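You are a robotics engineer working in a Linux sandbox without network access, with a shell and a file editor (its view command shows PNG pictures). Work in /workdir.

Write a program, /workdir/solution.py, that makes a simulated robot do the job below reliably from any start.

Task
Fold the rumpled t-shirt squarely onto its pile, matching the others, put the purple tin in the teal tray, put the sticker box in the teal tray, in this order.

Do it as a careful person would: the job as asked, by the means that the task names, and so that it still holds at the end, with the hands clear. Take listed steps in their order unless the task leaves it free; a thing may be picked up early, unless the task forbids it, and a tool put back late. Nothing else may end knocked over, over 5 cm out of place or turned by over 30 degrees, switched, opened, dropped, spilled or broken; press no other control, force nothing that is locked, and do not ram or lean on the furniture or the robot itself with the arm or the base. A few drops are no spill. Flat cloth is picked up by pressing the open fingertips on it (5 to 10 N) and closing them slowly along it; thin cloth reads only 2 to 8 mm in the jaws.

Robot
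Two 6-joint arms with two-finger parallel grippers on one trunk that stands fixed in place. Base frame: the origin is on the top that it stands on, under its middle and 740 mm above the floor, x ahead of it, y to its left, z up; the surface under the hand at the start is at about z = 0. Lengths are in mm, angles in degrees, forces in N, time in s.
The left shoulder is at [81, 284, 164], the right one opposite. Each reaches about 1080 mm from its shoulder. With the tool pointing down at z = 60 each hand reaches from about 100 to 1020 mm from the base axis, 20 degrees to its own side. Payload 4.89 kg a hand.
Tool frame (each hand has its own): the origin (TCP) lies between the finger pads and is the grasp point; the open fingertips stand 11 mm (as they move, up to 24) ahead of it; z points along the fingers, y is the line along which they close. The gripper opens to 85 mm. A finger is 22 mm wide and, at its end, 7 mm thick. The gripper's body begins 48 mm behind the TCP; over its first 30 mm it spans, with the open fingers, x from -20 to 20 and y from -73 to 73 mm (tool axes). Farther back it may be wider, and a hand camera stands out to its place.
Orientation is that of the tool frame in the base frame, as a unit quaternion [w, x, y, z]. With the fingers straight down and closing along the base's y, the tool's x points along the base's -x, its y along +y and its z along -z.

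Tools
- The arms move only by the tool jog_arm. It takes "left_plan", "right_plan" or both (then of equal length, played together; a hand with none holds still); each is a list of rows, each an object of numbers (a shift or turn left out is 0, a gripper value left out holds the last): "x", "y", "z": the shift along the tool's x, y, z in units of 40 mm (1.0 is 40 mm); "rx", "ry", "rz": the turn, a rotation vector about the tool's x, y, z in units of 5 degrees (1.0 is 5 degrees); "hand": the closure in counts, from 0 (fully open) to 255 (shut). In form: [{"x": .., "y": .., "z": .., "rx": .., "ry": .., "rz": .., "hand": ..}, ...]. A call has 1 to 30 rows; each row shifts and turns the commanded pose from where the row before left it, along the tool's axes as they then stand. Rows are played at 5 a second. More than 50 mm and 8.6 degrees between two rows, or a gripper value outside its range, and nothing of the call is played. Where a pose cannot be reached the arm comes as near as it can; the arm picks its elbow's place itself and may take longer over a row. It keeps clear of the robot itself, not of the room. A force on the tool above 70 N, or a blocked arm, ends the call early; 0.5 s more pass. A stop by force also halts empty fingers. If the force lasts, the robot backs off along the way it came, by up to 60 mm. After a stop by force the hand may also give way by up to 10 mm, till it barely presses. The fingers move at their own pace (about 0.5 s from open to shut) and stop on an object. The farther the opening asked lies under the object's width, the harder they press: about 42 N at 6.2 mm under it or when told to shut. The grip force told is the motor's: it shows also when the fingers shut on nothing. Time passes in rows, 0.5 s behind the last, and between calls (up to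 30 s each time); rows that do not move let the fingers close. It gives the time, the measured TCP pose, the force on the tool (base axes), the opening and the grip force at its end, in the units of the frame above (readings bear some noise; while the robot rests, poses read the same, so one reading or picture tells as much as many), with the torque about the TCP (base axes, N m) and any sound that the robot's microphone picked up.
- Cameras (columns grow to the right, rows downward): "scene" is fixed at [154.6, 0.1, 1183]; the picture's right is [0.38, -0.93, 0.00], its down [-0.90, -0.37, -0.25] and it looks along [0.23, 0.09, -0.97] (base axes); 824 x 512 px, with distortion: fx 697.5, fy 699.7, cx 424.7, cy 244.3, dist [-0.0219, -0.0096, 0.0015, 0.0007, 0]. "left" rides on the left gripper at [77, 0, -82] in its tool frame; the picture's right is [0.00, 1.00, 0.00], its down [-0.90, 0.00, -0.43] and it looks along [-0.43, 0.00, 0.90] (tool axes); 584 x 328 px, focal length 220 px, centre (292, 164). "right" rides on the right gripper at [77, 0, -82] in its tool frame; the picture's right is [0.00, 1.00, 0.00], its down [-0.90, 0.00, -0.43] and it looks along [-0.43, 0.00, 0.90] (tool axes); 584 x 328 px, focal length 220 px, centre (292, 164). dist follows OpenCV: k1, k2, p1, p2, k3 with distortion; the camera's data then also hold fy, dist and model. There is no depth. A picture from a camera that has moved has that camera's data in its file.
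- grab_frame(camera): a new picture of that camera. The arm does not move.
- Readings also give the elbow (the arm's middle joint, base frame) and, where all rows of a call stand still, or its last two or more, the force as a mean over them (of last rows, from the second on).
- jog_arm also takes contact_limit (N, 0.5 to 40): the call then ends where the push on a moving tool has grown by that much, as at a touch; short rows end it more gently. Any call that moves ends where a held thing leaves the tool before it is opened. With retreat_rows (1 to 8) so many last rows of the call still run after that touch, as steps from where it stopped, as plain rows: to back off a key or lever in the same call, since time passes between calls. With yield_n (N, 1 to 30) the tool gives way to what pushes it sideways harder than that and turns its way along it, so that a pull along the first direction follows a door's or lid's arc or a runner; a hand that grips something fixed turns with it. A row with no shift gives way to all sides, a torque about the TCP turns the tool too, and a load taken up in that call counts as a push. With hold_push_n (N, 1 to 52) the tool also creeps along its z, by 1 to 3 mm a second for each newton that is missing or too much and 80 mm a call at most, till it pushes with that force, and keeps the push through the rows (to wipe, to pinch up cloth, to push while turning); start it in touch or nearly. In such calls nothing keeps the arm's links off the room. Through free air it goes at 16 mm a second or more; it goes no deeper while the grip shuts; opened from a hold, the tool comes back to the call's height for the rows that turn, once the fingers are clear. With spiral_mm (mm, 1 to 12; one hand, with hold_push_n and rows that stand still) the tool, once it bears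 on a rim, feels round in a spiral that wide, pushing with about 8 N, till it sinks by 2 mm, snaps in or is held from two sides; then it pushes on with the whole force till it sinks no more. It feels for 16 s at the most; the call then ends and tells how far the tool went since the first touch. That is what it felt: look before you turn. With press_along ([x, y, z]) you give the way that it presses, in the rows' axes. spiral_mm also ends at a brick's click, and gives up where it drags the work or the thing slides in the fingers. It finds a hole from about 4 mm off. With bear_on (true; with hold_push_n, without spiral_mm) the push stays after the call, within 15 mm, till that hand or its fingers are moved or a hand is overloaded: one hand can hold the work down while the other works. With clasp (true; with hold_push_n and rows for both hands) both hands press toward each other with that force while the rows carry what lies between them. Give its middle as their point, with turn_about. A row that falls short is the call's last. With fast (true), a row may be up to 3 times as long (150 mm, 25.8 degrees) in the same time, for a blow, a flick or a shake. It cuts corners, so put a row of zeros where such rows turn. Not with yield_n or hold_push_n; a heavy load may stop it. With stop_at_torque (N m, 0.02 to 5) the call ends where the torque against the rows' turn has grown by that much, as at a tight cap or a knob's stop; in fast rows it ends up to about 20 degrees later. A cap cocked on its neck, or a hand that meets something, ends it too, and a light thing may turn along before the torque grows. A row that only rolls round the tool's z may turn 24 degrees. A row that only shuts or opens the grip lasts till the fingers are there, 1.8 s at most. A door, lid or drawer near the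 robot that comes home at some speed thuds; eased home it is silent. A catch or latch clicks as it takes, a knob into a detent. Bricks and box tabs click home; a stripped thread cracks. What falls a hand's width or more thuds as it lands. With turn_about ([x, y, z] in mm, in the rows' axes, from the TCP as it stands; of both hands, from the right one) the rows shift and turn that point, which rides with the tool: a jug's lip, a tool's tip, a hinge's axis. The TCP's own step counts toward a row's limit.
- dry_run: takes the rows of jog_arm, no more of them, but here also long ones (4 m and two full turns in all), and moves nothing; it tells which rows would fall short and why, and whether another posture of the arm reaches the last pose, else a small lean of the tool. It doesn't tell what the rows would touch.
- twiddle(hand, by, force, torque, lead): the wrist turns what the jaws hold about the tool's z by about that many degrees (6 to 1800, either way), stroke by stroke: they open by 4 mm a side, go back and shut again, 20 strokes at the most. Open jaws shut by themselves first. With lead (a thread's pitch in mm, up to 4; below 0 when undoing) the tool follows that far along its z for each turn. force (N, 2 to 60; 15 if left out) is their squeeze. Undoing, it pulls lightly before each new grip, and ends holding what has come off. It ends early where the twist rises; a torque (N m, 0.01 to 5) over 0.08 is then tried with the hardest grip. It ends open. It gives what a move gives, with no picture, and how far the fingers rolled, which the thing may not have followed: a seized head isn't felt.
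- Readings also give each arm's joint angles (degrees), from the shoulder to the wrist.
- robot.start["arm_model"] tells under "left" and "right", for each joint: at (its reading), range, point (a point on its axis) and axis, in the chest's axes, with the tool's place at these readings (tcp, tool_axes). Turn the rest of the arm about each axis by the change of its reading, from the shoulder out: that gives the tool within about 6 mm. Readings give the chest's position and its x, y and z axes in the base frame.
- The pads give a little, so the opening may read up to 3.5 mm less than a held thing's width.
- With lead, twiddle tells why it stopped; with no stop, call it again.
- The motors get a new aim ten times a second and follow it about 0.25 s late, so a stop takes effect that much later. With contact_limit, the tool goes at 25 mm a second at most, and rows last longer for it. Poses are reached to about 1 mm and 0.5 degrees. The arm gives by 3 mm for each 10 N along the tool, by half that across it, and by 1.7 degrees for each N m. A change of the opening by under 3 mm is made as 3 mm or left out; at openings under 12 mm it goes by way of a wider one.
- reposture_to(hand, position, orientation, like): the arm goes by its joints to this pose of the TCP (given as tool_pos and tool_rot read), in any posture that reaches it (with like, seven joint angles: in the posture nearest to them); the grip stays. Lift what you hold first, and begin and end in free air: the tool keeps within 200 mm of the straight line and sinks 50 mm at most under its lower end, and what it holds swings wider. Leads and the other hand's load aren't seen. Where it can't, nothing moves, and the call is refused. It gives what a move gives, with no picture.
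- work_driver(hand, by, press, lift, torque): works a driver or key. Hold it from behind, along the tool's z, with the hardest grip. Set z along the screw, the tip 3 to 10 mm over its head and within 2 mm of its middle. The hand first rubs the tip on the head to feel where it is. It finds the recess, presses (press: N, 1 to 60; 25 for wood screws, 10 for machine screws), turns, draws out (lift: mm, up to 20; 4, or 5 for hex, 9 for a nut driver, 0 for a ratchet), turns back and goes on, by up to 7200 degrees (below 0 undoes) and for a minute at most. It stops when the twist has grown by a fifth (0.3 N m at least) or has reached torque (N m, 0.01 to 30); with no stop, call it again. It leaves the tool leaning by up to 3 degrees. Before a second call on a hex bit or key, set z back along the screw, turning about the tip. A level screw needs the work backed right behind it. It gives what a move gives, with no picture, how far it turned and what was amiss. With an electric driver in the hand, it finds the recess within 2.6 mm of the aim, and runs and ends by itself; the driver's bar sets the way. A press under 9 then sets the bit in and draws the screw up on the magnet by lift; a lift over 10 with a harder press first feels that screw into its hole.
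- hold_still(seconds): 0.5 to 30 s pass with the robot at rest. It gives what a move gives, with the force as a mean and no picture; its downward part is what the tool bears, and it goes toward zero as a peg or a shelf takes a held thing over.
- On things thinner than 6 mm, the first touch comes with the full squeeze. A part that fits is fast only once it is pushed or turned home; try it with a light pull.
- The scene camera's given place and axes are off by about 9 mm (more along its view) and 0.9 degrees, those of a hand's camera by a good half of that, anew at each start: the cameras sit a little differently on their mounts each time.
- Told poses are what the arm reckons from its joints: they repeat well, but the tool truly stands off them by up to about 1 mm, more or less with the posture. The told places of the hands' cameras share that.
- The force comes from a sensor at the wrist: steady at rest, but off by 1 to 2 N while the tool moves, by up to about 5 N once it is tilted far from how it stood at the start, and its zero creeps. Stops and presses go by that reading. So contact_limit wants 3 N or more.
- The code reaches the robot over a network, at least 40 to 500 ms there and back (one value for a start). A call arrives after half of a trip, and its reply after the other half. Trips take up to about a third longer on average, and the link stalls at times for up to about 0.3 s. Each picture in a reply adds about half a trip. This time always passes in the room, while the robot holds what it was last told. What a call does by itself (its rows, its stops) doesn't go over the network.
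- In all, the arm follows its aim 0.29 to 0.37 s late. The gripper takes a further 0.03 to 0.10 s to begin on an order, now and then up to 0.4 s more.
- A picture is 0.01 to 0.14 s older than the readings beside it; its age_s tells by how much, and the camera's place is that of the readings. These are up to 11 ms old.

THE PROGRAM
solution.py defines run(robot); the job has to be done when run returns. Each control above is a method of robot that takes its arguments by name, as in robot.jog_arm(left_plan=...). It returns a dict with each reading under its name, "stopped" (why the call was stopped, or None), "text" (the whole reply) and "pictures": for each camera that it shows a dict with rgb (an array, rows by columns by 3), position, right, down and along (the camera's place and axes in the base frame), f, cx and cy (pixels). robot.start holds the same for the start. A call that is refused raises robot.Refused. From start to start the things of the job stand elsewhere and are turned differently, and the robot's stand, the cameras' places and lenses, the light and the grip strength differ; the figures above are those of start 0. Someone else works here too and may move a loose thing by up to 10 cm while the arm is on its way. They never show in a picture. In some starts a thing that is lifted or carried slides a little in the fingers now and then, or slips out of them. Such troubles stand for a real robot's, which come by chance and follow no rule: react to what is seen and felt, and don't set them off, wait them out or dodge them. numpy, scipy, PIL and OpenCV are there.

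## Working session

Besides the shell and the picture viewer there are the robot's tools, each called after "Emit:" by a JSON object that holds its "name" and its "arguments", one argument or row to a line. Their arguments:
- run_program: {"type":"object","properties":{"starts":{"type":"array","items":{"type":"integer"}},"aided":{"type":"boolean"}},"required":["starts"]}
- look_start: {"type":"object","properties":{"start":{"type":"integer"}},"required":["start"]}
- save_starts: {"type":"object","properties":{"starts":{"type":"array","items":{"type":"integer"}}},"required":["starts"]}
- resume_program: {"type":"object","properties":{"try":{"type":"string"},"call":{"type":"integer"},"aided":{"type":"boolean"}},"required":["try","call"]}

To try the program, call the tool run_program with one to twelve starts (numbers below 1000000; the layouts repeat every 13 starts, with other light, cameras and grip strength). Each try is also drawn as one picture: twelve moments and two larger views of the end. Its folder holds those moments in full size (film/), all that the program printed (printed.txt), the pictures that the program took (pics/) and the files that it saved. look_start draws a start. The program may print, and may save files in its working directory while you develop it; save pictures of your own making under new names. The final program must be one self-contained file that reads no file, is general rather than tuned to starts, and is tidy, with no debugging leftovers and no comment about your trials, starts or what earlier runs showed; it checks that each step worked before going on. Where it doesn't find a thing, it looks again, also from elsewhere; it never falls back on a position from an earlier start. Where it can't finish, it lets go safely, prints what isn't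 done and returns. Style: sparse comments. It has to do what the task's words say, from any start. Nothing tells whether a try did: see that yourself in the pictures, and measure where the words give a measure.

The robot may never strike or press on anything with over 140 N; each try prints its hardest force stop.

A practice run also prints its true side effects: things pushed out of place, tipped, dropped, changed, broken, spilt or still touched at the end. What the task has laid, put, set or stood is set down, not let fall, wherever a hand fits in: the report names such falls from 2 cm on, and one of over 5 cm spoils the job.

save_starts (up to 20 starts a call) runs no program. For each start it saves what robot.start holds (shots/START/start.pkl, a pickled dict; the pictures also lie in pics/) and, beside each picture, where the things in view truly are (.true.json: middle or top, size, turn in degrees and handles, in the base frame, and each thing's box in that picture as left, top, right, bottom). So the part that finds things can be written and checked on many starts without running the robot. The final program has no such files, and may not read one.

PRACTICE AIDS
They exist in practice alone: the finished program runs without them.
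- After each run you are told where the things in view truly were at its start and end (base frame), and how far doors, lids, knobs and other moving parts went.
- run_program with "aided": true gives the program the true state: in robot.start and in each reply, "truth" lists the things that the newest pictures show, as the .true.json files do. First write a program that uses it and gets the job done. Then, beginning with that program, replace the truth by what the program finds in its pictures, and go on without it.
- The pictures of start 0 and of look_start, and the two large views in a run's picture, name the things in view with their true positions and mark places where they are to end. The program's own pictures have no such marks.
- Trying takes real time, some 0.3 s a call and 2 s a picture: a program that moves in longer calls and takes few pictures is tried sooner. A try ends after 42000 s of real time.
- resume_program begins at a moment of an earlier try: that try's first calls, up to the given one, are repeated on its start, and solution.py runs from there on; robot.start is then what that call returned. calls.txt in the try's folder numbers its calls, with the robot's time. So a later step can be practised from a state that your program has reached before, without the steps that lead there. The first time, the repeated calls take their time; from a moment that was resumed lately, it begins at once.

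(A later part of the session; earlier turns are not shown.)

View /workdir/pics/v.png

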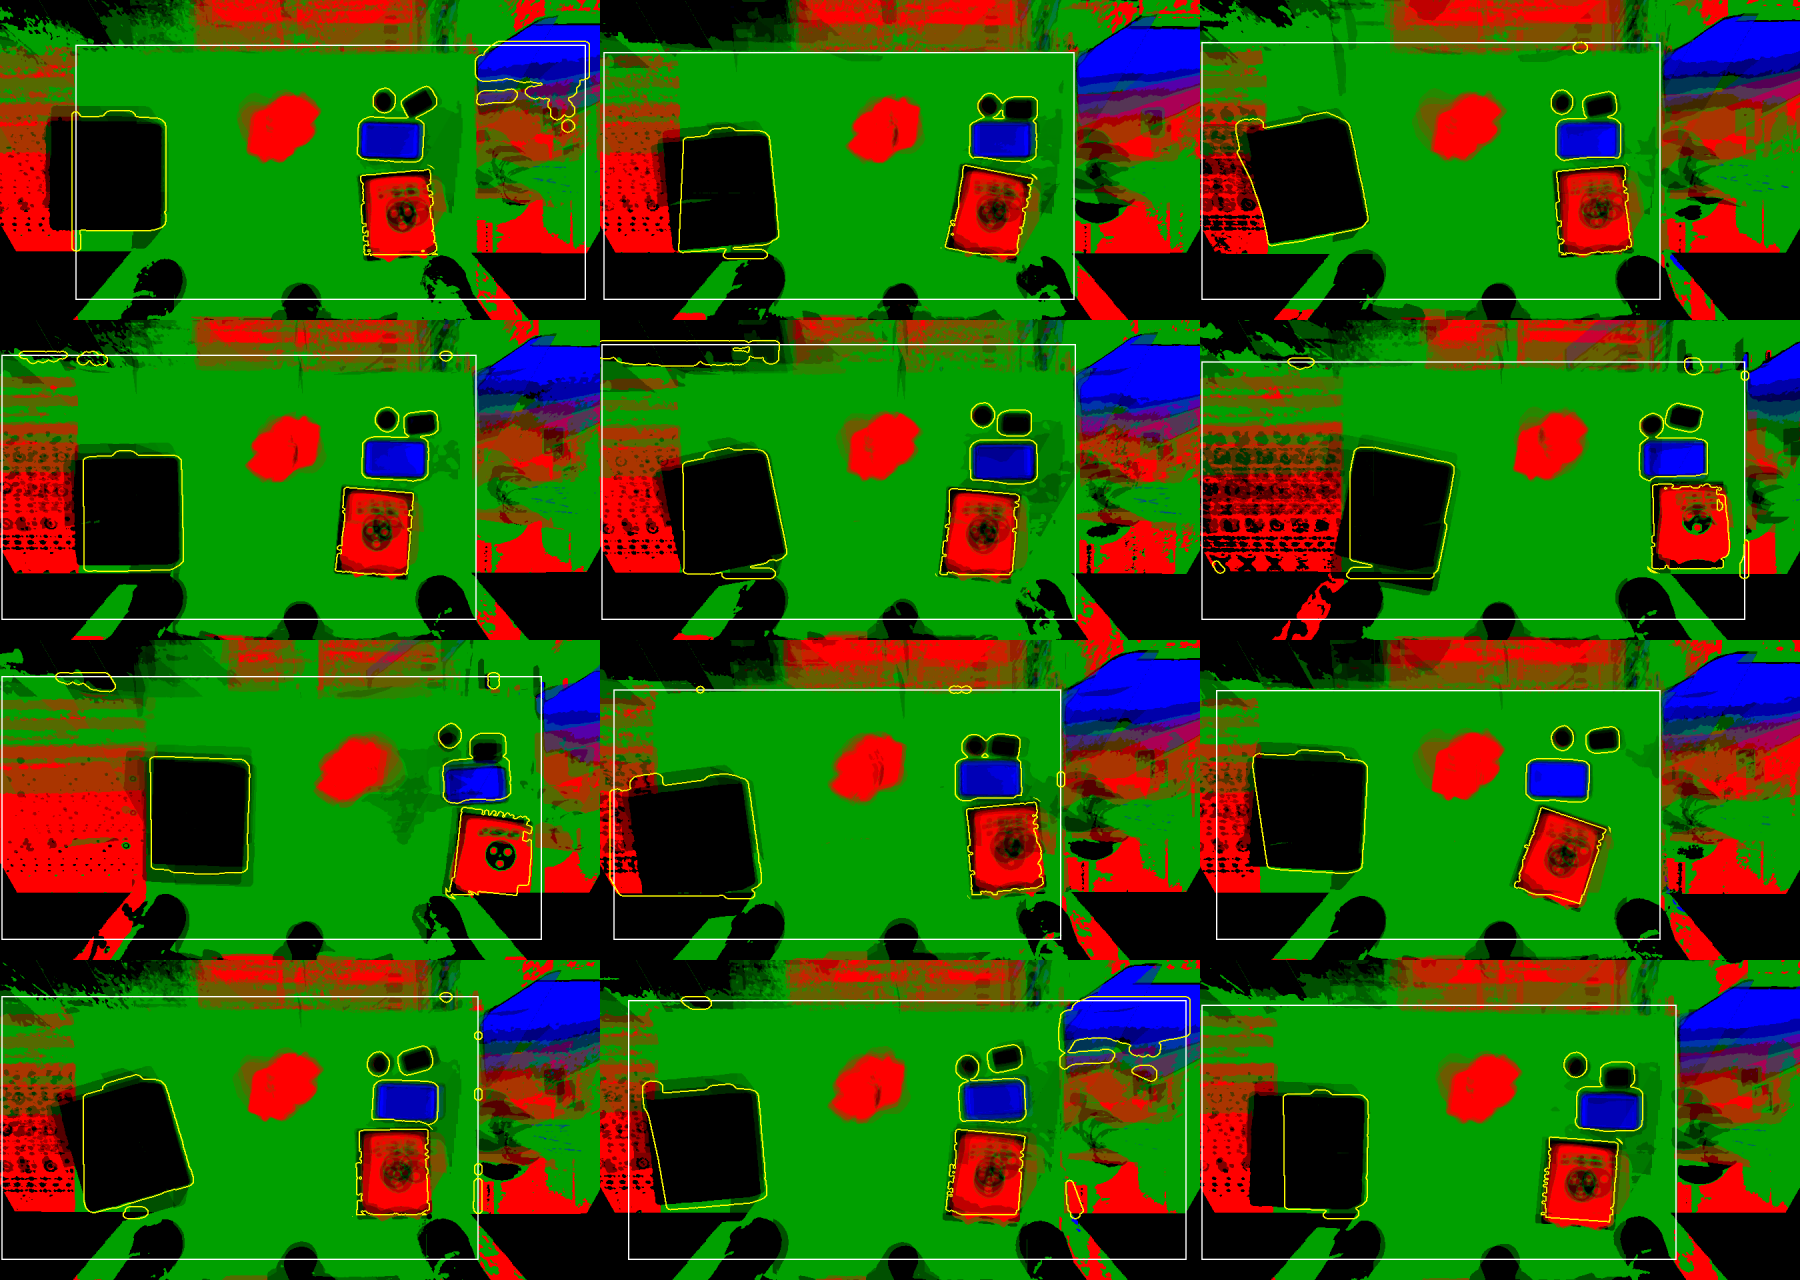

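```bash
cd /workdir; wc -l src/*.py dev/dbg.py; cat src/a_geom.py src/b_arms.py
```

```text
   74 src/a_geom.py
  246 src/b_arms.py
  151 src/c_cloth.py
  162 src/d_see.py
  121 src/e_scene.py
   88 src/f_shirt.py
  153 src/g_unfold.py
  111 src/h_fold.py
  113 src/i_items.py
   34 src/y_main.py
   45 dev/dbg.py
 1298 total
"""Folds the rumpled t-shirt onto its pile, then puts the tin and the sticker box in the tray."""
import copy
import itertools
import math
from functools import partial

import cv2
import numpy as np
from scipy import ndimage as ndi
from scipy.optimize import least_squares
from scipy.spatial.transform import Rotation as Rot

HANDS = ("left", "right")
OTHER = {"left": "right", "right": "left"}
SIDE = {"left": 1, "right": -1}
TIP = 24.0  # shut fingertips, ahead of the TCP
LOW = 30.0  # the height allowed for the tray and the small things
SHORT = 385  # the least length of a shirt that lies spread out
PATIENCE = 900  # seconds to spend on the shirt


class Trouble(Exception):
    """A step could not be made or did not work."""


class Missed(Trouble):
    """A pinch failed and left the cloth as it lay."""


def vec(*a):
    return np.array(a, float)


def norm(v):
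    return float(np.linalg.norm(v))


def unit(v):
    return np.asarray(v, float) / max(norm(v), 1e-9)


def perp(v):
    return vec(-v[1], v[0])


def heading(v):
    return math.degrees(math.atan2(v[1], v[0]))


def bearing(deg):
    return vec(math.cos(math.radians(deg)), math.sin(math.radians(deg)))


def wrap(deg, period=360):
    return (deg + period / 2) % period - period / 2


def turn(axis, deg):
    return Rot.from_rotvec(unit(axis) * math.radians(deg)).as_matrix()


def down(yaw=0.0, lean=0.0, towards=(1, 0)):
    """Fingers down, turned by yaw about the vertical, their tips leaning towards a direction."""
    return turn((towards[1], -towards[0], 0), lean) @ turn((0, 0, 1), yaw) @ np.diag([-1.0, 1.0, -1.0])


def yaw_of(R):
    return heading(vec(R[1, 1] - R[0, 0], -R[1, 0] - R[0, 1]))


def angle_between(R, S):
    return math.degrees(math.acos(np.clip((np.trace(R.T @ S) - 1) / 2, -1, 1)))


class Chain:
    """One arm's kinematics and bulk, from the model that the robot tells."""

    def __init__(self, start, hand):
        m = start["arm_model"][hand]
        axes, origin = np.array(start["chest axes"], float).T, np.array(start["chest position"], float)
        self.used = [i for i, a in enumerate(m["axis"]) if norm(a) > 0.5]
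        self.at = np.array(m["at"], float)[self.used]
        self.range = np.array(m["range"], float)[self.used] + (3, -3)
        self.range[2] = np.clip(self.range[2], -157.5, 157.5)  # beyond this the forearm meets the upper arm
        self.point = np.array(m["point"], float)[self.used] @ axes.T + origin
        self.axis = np.array([unit(a) for a in np.array(m["axis"], float)[self.used] @ axes.T])
        self.tcp = axes @ np.array(m["tcp"], float) + origin
        self.rot = axes @ np.array(m["tool_axes"], float).T
        self.base = self.point[0]

    def forward(self, q):
        R, t, points, axes = np.eye(3), np.zeros(3), [], []
        turns = Rot.from_rotvec(self.axis * np.radians(q - self.at)[:, None]).as_matrix()
        for p, a, S in zip(self.point, self.axis, turns):
            points.append(R @ p + t)
            axes.append(R @ a)
            R, t = R @ S, t + R @ (p - S @ p)
        return R @ self.tcp + t, R @ self.rot, np.array(points), np.array(axes)

    def solve(self, p, R, q):
        for _ in range(20):
            tcp, S, points, axes = self.forward(q)
            e = np.concatenate([p - tcp, 300 * Rot.from_matrix(R @ S.T).as_rotvec()])
            if norm(e) < 1:
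                return q
            J = np.concatenate([np.cross(axes, tcp - points), 300 * axes], 1).T
            dq = np.degrees(J.T @ np.linalg.solve(J @ J.T + 100 * np.eye(6), e))
            q = np.clip(q + dq * min(1, 20 / np.abs(dq).max()), *self.range.T)
        return None

    def spheres(self, q, gap):
        """Centres and radii of spheres that cover the arm, from the shoulder to the hand."""
        tcp, R, P, _ = self.forward(q)
        x, y, z = R.T
        inward, wrist, half = unit(P[1] - P[0]), tcp - 242 * z, 28 + 0.4 * gap
        links = [(P[0], P[1] + 15 * inward, 66, 3), (P[1], P[2] + 131 * inward, 56, 8), (P[2] + 146 * inward, P[2], 60, 3),
                 (P[2], P[3], 48, 9), (P[3], P[4] + 10 * inward, 46, 4), (P[4], wrist, 46, 3), (wrist - 10 * z, tcp - 110 * z, 44, 5),
                 (tcp + 45 * x - 95 * z, tcp + 80 * x - 90 * z, 28, 2), (tcp - 65 * z - half * y, tcp - 65 * z + half * y, 22, 4),
                 (tcp + 10 * z - gap / 2 * y, tcp + 10 * z + gap / 2 * y, 14, 3)]
        return (np.concatenate([np.linspace(a, b, n) for a, b, _, n in links]),
                np.concatenate([np.full(n, r) for _, _, r, n in links]))

    def stretch(self, p, R):
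        """The distance from the shoulder to the first wrist joint at this pose."""
        wrist = p - 242 * R[:, 2] - self.base
        out = math.sqrt(max(norm(wrist[:2]) ** 2 - 133 ** 2, 0))
        ahead = bearing(heading(wrist) + np.sign(self.base[1]) * math.degrees(math.atan2(133, out)))
        along, up = unit((R[:2, 2] @ ahead, R[2, 2]))
        return math.hypot(out + 100 * up, wrist[2] - 100 * along)

    def reach_lean(self, p):
        """The least lean of the fingers, outwards or inwards, that keeps the elbow within its range at this place."""
        out = p[:2] - self.base[:2]
        lean = np.radians(np.arange(-20, 90.0, 0.25))
        r = np.sqrt(np.maximum((norm(out) - 242 * np.sin(lean)) ** 2 - 133 ** 2, 0)) - 100 * np.cos(lean)
        span = np.hypot(r, p[2] + 242 * np.cos(lean) - 100 * np.sin(lean) - self.base[2])
        cost = np.abs(lean) + np.abs(span - np.clip(span, 175, 775))
        return turn((out[1], -out[0], 0), math.degrees(lean[np.argmin(cost)]))


class Arms:
    """Moves the hands along checked paths. A copy without a robot rehearses the same moves."""

    def __init__(self, robot):
        self.robot = robot
        self.chain = {h: Chain(robot.start, h) for h in HANDS}
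        self.height = lambda xy: np.zeros(len(xy))
        self.aim, self.joints, self.opening, self.track = {}, {}, {}, []
        self.note(robot.start, HANDS)

    def note(self, reply, sync=()):
        self.last = reply
        for h in HANDS:
            w, x, y, z = reply[h + "_tool_rot"]
            if h in sync:
                self.aim[h] = vec(*reply[h + "_tool_pos"]), Rot.from_quat([x, y, z, w]).as_matrix()
            self.joints[h] = vec(*reply[h + "_joint angles"])[self.chain[h].used]
            self.opening[h] = reply[h + "_finger_gap"]

    def pos(self, h):
        return self.aim[h][0].copy()

    def force(self, h):
        return vec(*self.last[h + "_contact_force"]) if self.robot else np.zeros(3)

    def grip(self, h):
        return self.last[h + "_gripper_force"] if self.robot else 40.0

    def holds(self, h):
        return not self.robot or self.opening[h] > 0.4

    def can(self, action):
        ghost = copy.copy(self)
        ghost.robot, ghost.track = None, []
        ghost.aim, ghost.joints, ghost.opening = dict(self.aim), dict(self.joints), dict(self.opening)
        try:
            action(ghost)
        except Trouble as why:
            trace("cannot", why)
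            return False
        return not self.robot or self.robot_can(ghost.track)

    def robot_can(self, track):
        """Asks the robot about the last pose of each rehearsed move and about some on the way."""
        poses = sum(track, [])
        ends = set(np.cumsum([len(move) for move in track][:25]) - 1)
        picks = sorted(ends | set(np.linspace(0, len(poses) - 1, 30 - len(ends)).astype(int)))
        try:
            reply = self.robot.dry_run(**{h + "_plan": self.rows(h, [poses[i][h] for i in picks]) for h in HANDS})
        except self.robot.Refused as why:
            trace("dry refused", why)
            return True
        if "would fall short" in reply["text"]:
            trace("VETO", reply["text"][:300], [[ii(poses[i][h][0]) for h in HANDS] for i in picks])
        return "would fall short" not in reply["text"]

    def choose(self, actions):
        """The first of these actions that passes its rehearsal."""
        for action in actions:
            if self.can(action):
                return action
        raise Trouble("no way to reach it")

    def first(self, actions):
        return self.choose(actions)(self)

    def clearance(self, bulk):
        (c, r), (d, s) = bulk["left"], bulk["right"]
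        room = {"the other arm": (np.linalg.norm(c[:, None] - d, axis=2) - r[:, None] - s).min() - 30}
        for h, (c, r) in bulk.items():
            room[h + " arm's own links"] = (np.linalg.norm(c[:14, None] - c[23:], axis=2) - r[:14, None] - r[23:]).min() - 5
            room["the base, " + h] = (np.linalg.norm(c[23:] - self.chain[h].base * (1, 1, 0.3), axis=1) - r[23:]).min() - 85
            room["the mast, " + h] = (np.hypot(c[:, 0], c[:, 1]) - r).min() - 32
            rim = c[:, None, :2] + 0.7 * r[:, None, None] * vec((0, 0), (1, 0), (-1, 0), (0, 1), (0, -1))
            top = self.height(rim.reshape(-1, 2)).reshape(-1, 5).max(1)
            above = c[:, 2] - r - top
            room["things on the table, " + h] = above[:-3].min() - 4
            room["things at the fingers, " + h] = np.where(top[-3:] > 0, above[-3:], 50).min() + 7
        return room

    def check(self, paths):
        joints, opening = dict(self.joints), dict(self.opening)
        bulk = {h: self.chain[h].spheres(joints[h], opening[h]) for h in HANDS}
        before = self.clearance(bulk)
        for row in zip(*paths.values()):
            for h, (p, R, gap) in zip(paths, row):
                q = self.chain[h].solve(p, R, joints[h])
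                if q is None or np.abs(q - joints[h]).max() > 35:
                    raise Trouble(f"the {h} hand cannot reach {np.round(p)}")
                joints[h], opening[h] = q, opening[h] if gap is None else gap
                bulk[h] = self.chain[h].spheres(q, opening[h])
            for what, room in self.clearance(bulk).items():
                if room < min(0, before[what] - 3):
                    raise Trouble(f"too near {what} at {np.round(row[0][0])}")
        return joints, opening

    def rows(self, h, poses):
        p, R = self.aim[h]
        out = []
        for q, S, gap in poses:
            values = *(R.T @ (q - p) / 40), *np.degrees(Rot.from_matrix(R.T @ S).as_rotvec()) / 5
            out.append(dict(zip(("x", "y", "z", "rx", "ry", "rz"), map(float, values))))
            if gap is not None:
                out[-1]["hand"] = float(np.clip(255 * (1 - gap / 85), 0, 255))
            p, R = q, S
        return out

    def play(self, paths, **options):
        """Returns False where a contact limit ended the move."""
        joints, opening = self.check(paths)
        if not self.robot:
            self.joints, self.opening = joints, opening
            self.track.append([{h: (*self.aim[h], None) for h in HANDS} | dict(zip(paths, row)) for row in zip(*paths.values())])
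            self.aim.update({h: path[-1][:2] for h, path in paths.items()})
            return True
        for i in range(0, len(next(iter(paths.values()))), 30):
            part = {h: path[i:i + 30] for h, path in paths.items()}
            try:
                reply = self.robot.jog_arm(**{h + "_plan": self.rows(h, p) for h, p in part.items()}, **options)
            except self.robot.Refused as why:
                raise Trouble(f"move refused: {why}")
            self.aim.update({h: p[-1][:2] for h, p in part.items()})
            pushed = part if "hold_push_n" in options else ()
            astray = [h for h in part if h not in pushed and norm(self.aim[h][0] - reply[h + "_tool_pos"]) > 15]
            self.note(reply, HANDS if reply["stopped"] else astray or pushed)
            trace_move(self, part, options)
            if reply["stopped"] and "contact_limit" in options:
                return False
            if reply["stopped"] or astray:
                raise Trouble(reply["stopped"] or "a hand fell short")
        return True

    def path(self, legs, step, spin, ease, reach):
        """A leg is {hand: (position, rotation, gap)}; what is None or left out stays."""
        hands = [h for h in HANDS if any(h in leg for leg in legs)]
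        lean = {h: self.chain[h].reach_lean if reach else lambda p: np.eye(3) for h in hands}
        now = {h: (self.aim[h][0], lean[h](self.aim[h][0]).T @ self.aim[h][1]) for h in hands}
        paths = {h: [] for h in hands}
        for leg in legs:
            goal = {}
            for h in hands:
                (p, R), (q, S, gap) = now[h], (tuple(leg.get(h, ())) + (None,) * 3)[:3]
                q, S = p if q is None else vec(*q), R if S is None else S
                goal[h] = q, S, self.swing(h, p, R, q, S), gap

            def at(h, s):
                (p, R), (q, _, (roll, tilt), gap) = now[h], goal[h]
                place = p + (q - p) * s
                return place, lean[h](place) @ Rot.from_rotvec(tilt * s).as_matrix() @ R @ turn((0, 0, 1), roll * s), gap

            grid = np.linspace(0, 1, 17)
            cost = np.zeros(len(grid) - 1)
            for h in hands:
                fine = [at(h, s) for s in grid]
                cost = np.maximum(cost, [max(norm(b[0] - a[0]) / step, angle_between(a[1], b[1]) / spin) for a, b in zip(fine, fine[1:])])
            total = np.concatenate([[0], np.cumsum(cost + 1e-6)])
            n = max(1, math.ceil(total[-1] - 1e-3))
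            pace = np.concatenate([[0.33, 0.67], np.ones(max(n - 2, 0)), [0.67, 0.33]]) if ease else np.ones(n)
            for s in np.interp(np.cumsum(pace) / pace.sum() * total[-1], total, grid):
                for h in hands:
                    paths[h].append(at(h, s))
            now = {h: goal[h][:2] for h in hands}
        return paths

    def swing(self, h, p, R, q, S):
        """Splits a turn into a tilt and a roll that stays within the last joint's range."""
        axis = np.cross(R[:, 2], S[:, 2])
        tilt = unit(axis) * math.atan2(norm(axis), R[:, 2] @ S[:, 2])
        rest = (Rot.from_rotvec(tilt).as_matrix() @ R).T @ S
        roll = heading(rest[:, 0])
        if abs(roll) > 60:
            out = [heading(v[:2] - self.chain[h].base[:2]) + SIDE[h] * 15 for v in (p, q)]
            yaw = [wrap(yaw_of(M) - o) + o for M, o in zip((R, S), out)]
            roll += 360 * round((yaw[0] - yaw[1] - roll) / 360)
        return roll, tilt

    def move(self, *legs, step=45.0, spin=7.5, ease=False, reach=True, **options):
        return self.play(self.path(legs, step, spin, ease, reach), **options)
```

```bash
cd /workdir; cat src/c_cloth.py src/d_see.py
```

```text
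def tip_at(p, R, gap=None):
    return vec(*p) - TIP * R[:, 2], R, gap


def rise(a, hands, z):
    low = [h for h in hands if a.pos(h)[2] < z - 5]
    if low:
        a.first([lambda a, lean=lean: a.move({h: ((*a.pos(h)[:2], z), None if lean else down(yaw_of(a.aim[h][1]))) for h in low})
                 for lean in (True, False)])


def park(a, h):
    place = vec(400, 285, 470) if h == "left" else vec(430, -430, 450)
    if norm(a.pos(h) - place) > 20:
        rise(a, [h], 170)
        a.move({h: (place, down(), 30)})


def travel(a, goals):
    """Takes hands to poses over the table, with the idle one out of the way."""
    rise(a, HANDS, 150)
    over = {h: ((*p[:2], max(p[2], 150)), R, gap) for h, (p, R, gap) in goals.items()}
    idle = [h for h in HANDS if h not in goals]
    ways = [[over]] if idle else [[over], *([{h: over[h]} for h in order] for order in (HANDS, HANDS[::-1]))]

    def go(a, parked, way):
        for h in parked:
            park(a, h)
        a.move(*way, goals)

    a.first([partial(go, parked=parked, way=way) for parked in (idle, HANDS, HANDS[::-1]) for way in ways])


def pinch(a, spots, gap=26, z=0.0):
    """Presses open fingertips on the cloth at {hand: (xy, rotation)} and closes them slowly."""
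    touch = {h: tip_at((*xy, z + 9 + 11 * abs(R[2, 0])), a.chain[h].reach_lean(vec(*xy, z + 33)) @ R)[0] for h, (xy, R) in spots.items()}
    travel(a, {h: (touch[h] + (0, 0, 70), R, gap) for h, (xy, R) in spots.items()})
    gaps, hands = [gap, gap, *np.linspace(gap, 13, int((gap - 13) / 6) + 1), 0], list(spots)
    for push in (7, 9):
        a.move({h: (touch[h] + (0, 0, 20), None, gap) for h in hands})
        if not a.move({h: (touch[h],) for h in hands}, step=10, contact_limit=12):
            break
        a.play({h: [(*a.aim[h], g) for g in gaps] for h in hands}, hold_push_n=push)
        hands = [h for h in hands if not a.holds(h)]
        if not hands:
            return
    release(a, spots, gap)
    raise Missed("the cloth could not be pinched")


def held(a, hands):
    if not all(a.holds(h) for h in hands):
        raise Trouble("no cloth in the fingers")


def release(a, hands, gap=22, back=32, reach=True):
    a.move({h: (None, None, gap) for h in hands})
    clear = {h: a.pos(h) - back * a.aim[h][1][:, 2] + (0, 0, 8) for h in hands}
    a.move({h: (clear[h],) for h in hands}, {h: (clear[h] + (0, 0, 45),) for h in hands}, reach=reach)


def trail(a, hands, start, end, height, swing=0.0, span=0.0):
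    """Lifts the held cloth till it hangs, draws it taut between two hands and trails it out from start to end."""
    first, last, way = a.pos(hands[0])[:2], a.pos(hands[-1])[:2], unit(end - start)
    centre, apart, before = (first + last) / 2, max(norm(first - last) - 20, 0), heading(first - last)
    yaw = {h: yaw_of(a.aim[h][1]) for h in hands}

    def hold(xy, z, share=1.0):
        return {h: ((*(xy + SIDE[h] * apart / 2 * bearing(before + share * swing)), z), down(yaw[h] + share * swing)) for h in hands}

    def pull():
        a.move(hold(start, height), {}, {})
        return (a.force("right") - a.force("left"))[:2] @ bearing(before + swing)

    steps = np.linspace(0, 1, 2 + int(abs(swing) / 20))[1:]
    a.move(hold(centre, 0.6 * height, 0), *[hold(centre + (start - centre) * s, height * min(0.8 + s, 1), s) for s in steps])
    slack = pull()
    while apart < span:
        apart = min(apart + 14, span) if a.robot else span
        if pull() - slack > min(4.5, *(0.9 * a.grip(h) for h in hands)):
            break
    held(a, hands)
    laying = [hold(start, height - 20), hold(start + 70 * way, height - 90), hold(end - 80 * way, 76), hold(end, 50)]
    apart = max(apart - EASE, 0)  # taut cloth would spring back from the hand that opens first
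    a.move(*laying, hold(end, 48))
    held(a, hands)
    release(a, hands, 30)


def lay_by_two(a, grips, way, height, span, gap=26):
    """Pinches at {hand: xy} and trails the cloth out; returns where the hands let go.

    The way is a start, an end and the heading from the right hand to the left one.
    """
    start, end, after = way
    before = heading(grips["left"] - grips["right"])
    swing = wrap(after - before)
    natural = {h: heading(p - a.chain[h].base[:2]) + 15 * SIDE[h] - swing / 2 for h, p in grips.items()}
    pinch(a, {h: (p, down(natural[h] + wrap(before - natural[h], 180))) for h, p in grips.items()}, gap)
    trail(a, HANDS, start, end, height, swing, span)
    return [a.pos(h)[:2] for h in HANDS]


def fold_over(a, moves, lean, z=0.0, gap=26, land=14):
    """Pinches at the starts of {hand: (start, end, yaw)} and turns the cloth over to the ends, keeping hold."""
    pinch(a, {h: (p, down(yaw)) for h, (p, q, yaw) in moves.items()}, gap, z)
    n = 6 + int(max(norm(q - p) for p, q, _ in moves.values()) / 70)
    legs = []
    for s in np.linspace(0, 1, n + 1)[1:]:
        legs.append({h: tip_at((*(p + (q - p) * (1 - math.cos(s * math.pi)) / 2),
                                z + 4 + 0.35 * norm(q - p) * math.sin(s * math.pi) + (land - 4) * s), down(yaw, lean * s, p - q))
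                     for h, (p, q, yaw) in moves.items()})
    a.move(*legs)
    held(a, moves)


def carry_to_pile(a, packet, pile, splay, pitch, dodge):
    """Lifts the packet by the corners of its fold and lays it, turned over, from the pile's collar end on."""
    half, length = packet.width / 2 - 17, packet.length

    def hold(centre, z, yaw, share, aside=0):
        axis, leg = bearing(yaw), {}
        for h in HANDS:
            tip = *(centre + (SIDE[h] * half - 0.2 * splay[h]) * perp(axis)), z
            for angle in np.arange(share * pitch[h], -25, -2.0):
                leg[h] = tip_at(tip, turn((*perp(axis), 0), angle) @ turn((*axis, 0), -splay[h] - aside * (h == "right")) @ down(yaw - 90 * SIDE[h]))
                if a.chain[h].stretch(*leg[h][:2]) < 788:
                    break
        return leg

    def follow(*keys, step):
        keys = np.array([(*centre, *rest) for centre, *rest in keys])
        fine = np.concatenate([np.linspace(p, q, math.ceil(norm((q - p)[:3]) / step) + 1)[1:] for p, q in zip(keys, keys[1:])])
        a.move(*[hold(k[:2], *k[2:]) for k in fine], step=step + 8, reach=False)
        held(a, HANDS)

    fold, before, after = packet.centre - packet.axis * (length / 2 - 15), heading(packet.axis), heading(pile.axis)
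    pinch(a, {h: ((p + TIP * R[:, 2])[:2], R) for h, (p, R, _) in hold(fold, 0, before, 0).items()}, 38, 6)
    high, collar = pile.top + length + 22, pile.at(-length / 2, 2)
    lifted = fold + packet.axis * 70, high, before, 0, 0
    near = collar + pile.axis * 45 + perp(pile.axis) * 25, high, after, 0.9, 0.7 * dodge
    over = collar, high - 8, after, 1, dodge
    follow(*[(fold + packet.axis * x, z, before, 0, 0) for x, z in ((0, 10), (10, 70), (40, 160))], lifted, step=35)
    follow(lifted, near, step=32)
    follow(near, over, step=12)
    a.move(*[{h: () for h in HANDS}] * 3, reach=False)
    laying = (0, length - 8, 1, 1), (18, length - 28, 1, 0.8), (95, length - 100, 0.9, 0), (length - 60, 55, 0.8, 0), (length - 15, 17, 0.7, 0)
    follow(over, *[(collar + pile.axis * x, pile.top + z, after, share, aside * dodge) for x, z, share, aside in laying], step=25)
    release(a, HANDS, 30, reach=False)


# Top views share one grid: rows run towards the robot, columns to its right.
CORNER, CELL, SHAPE = vec(900, 900), 2.0, (480, 900)
GRID = CORNER - CELL * np.moveaxis(np.indices(SHAPE), 0, -1)

# Colours as log(red / green) and log(green / blue), less those of the table.
TINTS = {"table": (0, 0), "cloth": (0.27, -0.09), "grey": (-0.27, -0.45),
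         "purple tin": (0, -0.78), "sticker box": (-0.48, -0.78), "teal tray": (-1.0, -0.48)}


def disc(mm):
    return cv2.getStructuringElement(cv2.MORPH_ELLIPSE, (2 * round(mm / CELL) + 1,) * 2)


def grown(mask, mm):
    return (cv2.dilate if mm > 0 else cv2.erode)(mask.astype(np.uint8), disc(abs(mm))) > 0


def opened(mask, mm):
    return grown(grown(mask, -mm), mm)


def closed(mask, mm):
    return grown(grown(mask, mm), -mm)


def blobs(mask, least=0):
    """The connected parts of a mask with at least this area in square mm, the largest first."""
    _, labels, stats, _ = cv2.connectedComponentsWithStats(mask.astype(np.uint8))
    area = stats[1:, cv2.CC_STAT_AREA] * CELL ** 2
    return [labels == i + 1 for i in np.argsort(-area)[:12] if area[i] >= least]


def filled(points):
    hull = cv2.convexHull(np.round((CORNER - points) / CELL)[:, ::-1].astype(np.int32))
    return cv2.fillConvexPoly(np.zeros(SHAPE, np.uint8), hull, 1) > 0


def sample(image, xy, order=0):
    return ndi.map_coordinates(image, ((CORNER - xy) / CELL).T, order=order, mode="nearest")


class Rect:
    def __init__(self, centre, axis, length, width, top=0.0):
        self.centre, self.axis, self.length, self.width, self.top = centre, axis, length, width, top

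    @classmethod
    def around(cls, mask):
        centre, (w, h), angle = cv2.minAreaRect(GRID[mask].astype(np.float32))
        return cls(vec(*centre), bearing(angle + 90 * (h > w)), max(w, h) + CELL, min(w, h) + CELL)

    @classmethod
    def along(cls, points, axis):
        frame = np.array([axis, perp(axis)])
        local = points @ frame.T
        return cls((local.max(0) + local.min(0)) / 2 @ frame, axis, *np.ptp(local, axis=0) + CELL)

    def edges(self, points):
        """Rows of how far along, with the left and the right edge there, short of the rounded ends."""
        along, across = self.local(points).T
        rows = [(x, across[np.abs(along - x) < 10]) for x in np.linspace(22 - self.length / 2, self.length / 2 - 50, 7)]
        return np.array([(x, y.max(initial=0) + 1, y.min(initial=0) - 1) for x, y in rows])

    def local(self, xy):
        return (xy - self.centre) @ np.stack([self.axis, perp(self.axis)], 1)

    def at(self, along, across):
        return self.centre + along * self.axis + across * perp(self.axis)

    def mask(self, margin=0.0):
        return (np.abs(self.local(GRID)) < vec(self.length, self.width) / 2 + margin).all(-1)


class View:
    """A hand camera's picture; mount is the correction of the camera's turn and place."""

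    def __init__(self, picture, hand, mount=np.zeros(6)):
        self.picture, self.hand, self.mount = picture, hand, mount
        self.logs = np.log(cv2.GaussianBlur(picture["rgb"].astype(np.float32), (0, 0), 0.7) + 4)
        self.tint = -np.diff(self.logs, axis=2)
        self.glare = np.clip((np.exp(self.logs[..., 0]) - 228) / 26, 0, 1)  # red is clipped here
        wood = self.tint[(np.abs(self.tint - (0.33, 0.44)) < (0.13, 0.2)).all(2) & (self.logs[..., 1] > 3.8) & (self.glare == 0)]
        self.tint -= np.median(wood, 0) if len(wood) > 500 else vec(0.33, 0.44)
        self.tint[..., 0] += 0.11 * self.glare
        self.free = self.past_fingers()

    def frame(self, mount=None):
        mount = self.mount if mount is None else mount
        axes = np.array([self.picture[k] for k in ("right", "down", "along")], float).T
        return vec(*self.picture["position"]) + axes @ mount[3:], axes @ Rot.from_rotvec(np.radians(mount[:3])).as_matrix()

    def pixels(self, points, mount=None):
        origin, axes = self.frame(mount)
        p, d = self.picture, (points - origin) @ axes
        x, y = np.moveaxis(d[..., :2] / np.maximum(d[..., 2:], 1e-3), -1, 0)
        if p.get("dist") is not None:
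            k1, k2, p1, p2, k3 = p["dist"]
            r2 = np.minimum(x * x + y * y, 2.5)
            k = 1 + r2 * (k1 + r2 * (k2 + r2 * k3))
            x, y = x * k + 2 * p1 * x * y + p2 * (r2 + 2 * x * x), y * k + p1 * (r2 + 2 * y * y) + 2 * p2 * x * y
        return np.stack([p["cx"] + p["f"] * x, p["cy"] + p.get("fy", p["f"]) * y], -1)

    def past_fingers(self):
        """The pixels that the hand's own open fingers leave free."""
        p, free = self.picture, np.ones(self.logs.shape[:2], np.uint8)
        for side in (1, -1):
            outline = vec((0.36, 0.12), (0.62, 0.14), (0.9, 0.4), (2, 0.8), (2, 1), (0, 1), (0, 0.6), (0.34, 0.57)) * (side, 1)
            cv2.fillPoly(free, [np.round(outline * p["f"] + (p["cx"], p["cy"])).astype(np.int32)], 0)
        return free

    def top(self, z=0.0):
        return Top(self, z)


class Top:
    """A view redrawn from straight above, as if all lay at height z."""

    def __init__(self, view, z):
        uv = view.pixels(np.dstack([GRID, np.full(SHAPE, z)])).astype(np.float32)
        self.seen = cv2.remap(view.free, uv, None, cv2.INTER_NEAREST) > 0
        self.tint = cv2.remap(view.tint, uv, None, cv2.INTER_LINEAR)
        self.light = cv2.remap(view.logs[..., 1], uv, None, cv2.INTER_LINEAR)
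        nearest = np.argmin([((self.tint - t) ** 2).sum(2) for t in np.float32(list(TINTS.values()))], 0)
        self.has = {name: (nearest == i) & self.seen for i, name in enumerate(TINTS)}
        self.trust = self.seen - 0.8 * self.has["table"] * cv2.remap(view.glare, uv, None, cv2.INTER_LINEAR)


def calibrate(views, table):
    """Finds how the cameras sit on their mounts from the table's grain in overlapping views."""
    grain, good = [], []
    for view in views:
        top = view.top()
        bare = grown(top.has["table"] & table & (np.linalg.norm(GRID - view.frame()[0][:2], axis=2) < 520), -5).astype(np.float32)
        blur = [cv2.GaussianBlur(top.light * bare, (0, 0), s) / (cv2.GaussianBlur(bare, (0, 0), s) + 1e-3) for s in (1, 5)]
        grain.append(np.clip(blur[0] - blur[1], -0.06, 0.06) * bare)
        good.append(cv2.blur(bare, (41, 41)) > 0.85)
    pairs, steps = [], np.moveaxis(np.mgrid[-10:11, -10:11], 0, -1)
    for i, j in itertools.combinations(range(len(views)), 2):
        found = []
        for r, c in np.argwhere((good[i] & good[j])[30:-30:25, 30:-30:25]) * 25 + 30:
            score = cv2.matchTemplate(grain[j][r - 30:r + 31, c - 30:c + 31], grain[i][r - 20:r + 21, c - 20:c + 21], cv2.TM_CCOEFF_NORMED)
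            if score.max() > 0.6:
                weight = np.exp((score - score.max()) * 25)[..., None]
                shift = (steps * weight).sum((0, 1)) / weight.sum()
                spread = np.einsum("abi,abj->ij", (steps - shift) * weight, steps - shift) / weight.sum() * CELL ** 2
                value, axes = np.linalg.eigh(spread)
                found.append((GRID[r, c], GRID[r, c] - shift * CELL, (axes / (0.5 + value / 4)).T))
        if found:
            pairs.append((i, j, *map(np.array, zip(*found))))

    def moved(view, xy, mounts):
        (p, R), (q, S) = view.frame(), view.frame(mounts[HANDS.index(view.hand)])
        rays = (np.c_[xy, np.zeros(len(xy))] - p) @ R @ S.T
        return q[:2] - rays[:, :2] * q[2] / rays[:, 2:]

    def misfit(x):
        mounts = x.reshape(2, 6)
        apart = [np.einsum("nij,nj->ni", w, moved(views[i], p, mounts) - moved(views[j], q, mounts)).ravel() for i, j, p, q, w in pairs]
        return np.concatenate([*apart, (mounts / (0.3, 0.3, 0.3, 3, 3, 3)).ravel()])

    return dict(zip(HANDS, least_squares(misfit, np.zeros(12), loss="soft_l1", x_scale="jac").x.reshape(2, 6)))
```

```bash
cd /workdir; cat src/e_scene.py src/f_shirt.py
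```

```text
def mean_of(tops, layer):
    return sum(layer(top) * top.trust for top in tops) / np.maximum(sum(top.trust for top in tops), 0.01)


def shares(views, z=0.0):
    """For each colour, the share of the views that show it at each place; and where any view sees."""
    tops = [view.top(z) for view in views]
    return {name: mean_of(tops, lambda top: top.has[name]) for name in TINTS}, np.any([top.seen for top in tops], 0)


def find_table(views):
    bare = blobs(opened(shares(views)[0]["table"] > 0.5, 8))[0]
    x, y = GRID[..., 0], GRID[..., 1]
    far = np.median(np.where(bare, x, 0).max(0)[np.abs(y[0]) < 300])
    rows = (x[:, 0] > far - 300) & (x[:, 0] < far - 20)
    left, right = np.median(np.where(bare, y, 0).max(1)[rows]), np.median(np.where(bare, y, 0).min(1)[rows])
    return (x > 0) & (x < far - 3) & (y < left - 3) & (y > right + 3)


def print_height(views, points):
    """The height at which the views agree best about the print on the cloth."""
    def spread(z):
        where = np.c_[points, np.full(len(points), z)]
        return np.std([ndi.map_coordinates(view.tint[..., 0], view.pixels(where).T[::-1], order=1) for view in views], 0).mean()

    return min(np.arange(10.0, 130, 2), key=spread)


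def pile_outline(views, near, z):
    cloth = (shares(views, z)[0]["cloth"] > 0.6) & near
    return opened(ndi.binary_fill_holes(closed(cloth, 6)), 6)


class Scene:
    """What stands where on the table."""

    def __init__(self, a):
        self.a, self.mounts = a, dict.fromkeys(HANDS, np.zeros(6))
        views = []
        for shift in (0, -60, -120):
            for x, y, z, yaw in ((520, 250, 430, 90), (500, 240, 430, 0), (290, 250, 480, 0), (520, 200, 430, -90)):
                views += self.look({h: (vec(x, SIDE[h] * y + shift, z), down(SIDE[h] * yaw), 85) for h in HANDS})
            if self.survey(views):
                return
        raise Trouble("the pile was not found")

    def view(self, h):
        return View(self.a.robot.grab_frame(camera=h)["pictures"][h], h, self.mounts[h])

    def look(self, poses):
        travel(self.a, poses)
        return [self.view(h) for h in poses]

    def look_at_pile(self, centre):
        return [self.look({"right": (vec(*(centre + (155, side)), 340), down(0, 30, (-1, 0)), 85)})[0] for side in (-70, 70)]

    def survey(self, views):
        self.table = find_table(views)
        for _ in range(2):
            self.mounts = calibrate(views, self.table)
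            for view in views:
                view.mount = self.mounts[view.hand]
        share, seen = shares(views)
        cloths = [filled(GRID[part]) for part in blobs(closed(opened((share["cloth"] > 0.4) & self.table, 6), 8), 12000)]
        board = [(share["grey"] > 0.4)[grown(part, 16) & ~part].mean() for part in cloths]
        if max(board, default=0) < 0.15:
            return False
        patch = cloths.pop(int(np.argmax(board)))
        things = self.table & seen & opened(share["table"] < 0.3, 6) & (GRID[..., 0] > 135)
        for part in cloths:
            things &= ~grown(part, 30)
        self.heights = LOW * (grown(things, 12) & ~grown(patch, 40) | things)
        for part in blobs(things & ~grown(patch, 60) & (share["grey"] > 0.4), 20000):
            self.heights[filled(GRID[part])] = 92
        self.a.height = lambda xy: sample(self.heights, xy)
        self.seen_at = {name: GRID[part].mean(0) for name in ("purple tin", "sticker box", "teal tray")
                        for part in blobs(opened((share[name] > 0.4) & self.table, 4), 500)[:1]}
        self.plan_room(GRID[patch].mean(0)[1])
        return self.find_pile(patch)

    def plan_room(self, beside):
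        """Finds the free lane beside the pile, and the line in it on which the shirt is folded."""
        x, y = GRID[:, 0, 0], GRID[0, :, 1]
        self.far = GRID[self.table][:, 0].max()
        free = (self.table & (self.heights == 0))[(x > 150) & (x < self.far - 40)].all(0)
        lanes, count = ndi.label(free)
        lane = y[lanes == 1 + np.argmax([(lanes == i + 1).sum() for i in range(count)])]
        self.right, self.left = lane.min(), lane.max()
        by_sleeve = GRID[(self.heights > 0) & (GRID[..., 0] > 440) & (GRID[..., 1] < self.right), 1].max(initial=-1000)
        self.middle = max(min(0.0, self.left - 265), self.right + 172, by_sleeve + 208)

    def find_pile(self, patch):
        """The pile's top becomes a rectangle whose axis runs from the collar to the fold."""
        views = self.look_at_pile(GRID[patch].mean(0))
        top = print_height(views, GRID[grown(patch, -30)])
        parts = blobs(pile_outline(views, grown(patch, 45) & self.table, top - 8), 25000)
        if not parts:
            return False
        mark = grown(parts[0], -15) & (shares(views, top)[0]["cloth"] < 0.4)
        if not mark.any():
            return False
        self.pile = Rect.around(parts[0])
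        self.pile.axis, self.pile.top = self.pile.axis * np.sign(self.pile.local(GRID[mark])[:, 0].mean()), top
        self.heights[self.pile.mask(5)] = top
        keep("pile", views)
        return True

    def loose_cloth(self, share):
        return blobs(closed(opened((share["cloth"] > 0.6) & self.table & ~self.pile.mask(18), 4), 5), 11000)[:1]

    def shirt(self):
        """Looks at the free lane with both hands, from further places where the shirt isn't wholly seen."""
        views = []
        for x, y, half in ((450, 0, 145), (350, -100, 115), (570, 40, 145), (450, -280, 145)):
            views += self.look({h: (vec(x, min(self.middle + y, 120) + SIDE[h] * half, 440), down(-90 * SIDE[h]), 85) for h in HANDS})
            share, seen = shares(views)
            for part in self.loose_cloth(share):
                if seen[grown(part, 10)].all():
                    keep("shirt", views)
                    return Shirt(part, share["grey"] > 0.6, [view.top(3) for view in views])
        return None
class Shirt:
    """The shirt's outline on the table, with how pale and how creased it looks at each place."""

    def __init__(self, cloth, white, tops):
        self.mask = blobs(ndi.binary_fill_holes(closed(cloth | opened(white & filled(GRID[cloth]), 4), 4)))[0]
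        self.points = GRID[self.mask]
        self.centre, self.area = self.points.mean(0), len(self.points) * CELL ** 2
        line = max(cv2.findContours(self.mask.astype(np.uint8), cv2.RETR_EXTERNAL, cv2.CHAIN_APPROX_NONE)[0], key=len)
        self.outline = CORNER - CELL * line[:, 0, ::-1]
        self.corners = CORNER - CELL * cv2.approxPolyDP(cv2.convexHull(line), 2.0, True)[:, 0, ::-1]
        red = mean_of(tops, lambda top: ndi.gaussian_filter(top.tint[..., 0], 1))
        self.pale = np.median(red[self.mask]) - red > 0.12
        self.creased = mean_of(tops, lambda top: np.abs(ndi.gaussian_filter(top.light, 1.5) - ndi.gaussian_filter(top.light, 6))) > 0.07

    def covers(self, origin, u, v, us, vs):
        points = origin + np.array(list(itertools.product(us, vs))) @ np.array([u, v])
        return sample(self.mask.astype(np.uint8), points).mean()

    def around(self, place, radius):
        return self.points[np.linalg.norm(self.points - place, axis=1) < radius]

    def tip(self, way, among=None):
        points = self.outline if among is None else among
        reach = points @ unit(way)
        return points[reach > reach.max() - 1.5].mean(0)

    def farthest(self, place):
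        return self.tip(self.outline[np.argmax(np.linalg.norm(self.outline - place, axis=1))] - place)

    def inside(self, tip, depth=19):
        """A place to pinch, a little way in from a point of the outline."""
        return tip + depth * unit(self.around(tip, depth + 26).mean(0) - tip)

    def end_near(self, place):
        """The shirt's end next to where a hand let go of it."""
        nearest = self.outline[np.argmin(np.linalg.norm(self.outline - place, axis=1))]
        return self.tip(place - self.centre, self.around(nearest, 45))

    def away_from(self, ends):
        """The direction from the line between two places towards the shirt's middle."""
        across = perp(unit(ends[1] - ends[0]))
        return across if (self.centre - ends[0]) @ across > 0 else -across

    def depths(self, hem):
        return (self.outline - hem[0]) @ self.away_from(hem)

    def sleeves(self, hem):
        upper = self.outline[self.depths(hem) > 0.55 * self.depths(hem).max()]
        return [self.tip(side * perp(self.away_from(hem)), upper) for side in (1, -1)]

    def edge_near(self, place, outward):
        """Where the cloth ends on the line from a place outwards."""
        near = self.around(place, 40) - place
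        return place + outward * (near[np.abs(near @ perp(outward)) < 8] @ outward).max(initial=-10)

    def hem(self):
        """The two ends of a straight edge about as long as the hem, with square corners; the body lies to the right of their line."""
        best, found = 1.76, None
        for p, q in itertools.permutations(self.corners, 2):
            size, u = norm(q - p), unit(q - p)
            v = -perp(u)
            if 245 < size < 345 and (self.centre - p) @ v > 0:
                along, deep = np.linspace(20, size - 20, 15), np.linspace(25, 190, 9)
                free = 1 - max(self.covers(p, u, v, along, (-24,)), *(self.covers(p, u, v, (x,), deep) for x in (-32, size + 32)))
                score = min(self.covers(p, u, v, half, deep) for half in (along[:3], along, along[-3:])) + free - abs(size - 318) / 1000
                if score > best:
                    best, found = score, (self.tip(-u - v, self.around(p, 45)), self.tip(u - v, self.around(q, 45)))
        return found

    def face_up(self, hem):
        chest = Rect((hem[0] + hem[1]) / 2 + 225 * self.away_from(hem), self.away_from(hem), 76, 150)
        return (self.pale & chest.mask() & grown(self.mask, -6)).sum() * CELL ** 2 > 120

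    def spread(self, hem, slack):
        """The body's frame, from the middle of the hem to that of the neck, where the shirt lies flat."""
        foot, axis = (hem[0] + hem[1]) / 2, self.away_from(hem)
        body = Rect(foot, axis, 0, norm(hem[1] - hem[0]))
        local = body.local(self.points)
        body.length = local[np.abs(local[:, 1]) < 100, 0].max()
        top = local[(local[:, 0] > body.length - 24) & (np.abs(local[:, 1]) < 130), 1]
        neck = (top.max() + top.min()) / 2
        body.axis = unit(body.at(body.length, neck) - foot)
        full = self.covers(foot, body.axis, perp(body.axis), np.linspace(15, body.length - 60, 30), np.linspace(-140, 140, 20))
        sleeves = min(local[:, 1].max(), -local[:, 1].min())
        creased = self.creased[Rect(body.at(150, 0), body.axis, 265, 250).mask()].mean()
        trace("spread", ii(foot), round(heading(body.axis), 1), "L", round(body.length), "W", round(body.width), "neck", round(neck), "full", round(full, 3), "sleeves", round(sleeves), "creased", round(creased, 3), "slack", slack)
        whole = body.length > SHORT and body.width > 294 - 8 * slack and full > 0.975 and sleeves > 168 - 10 * slack
        return body if whole and np.ptp(top) < 225 and abs(neck) < 35 and creased < 0.12 + 0.1 * slack else None
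```

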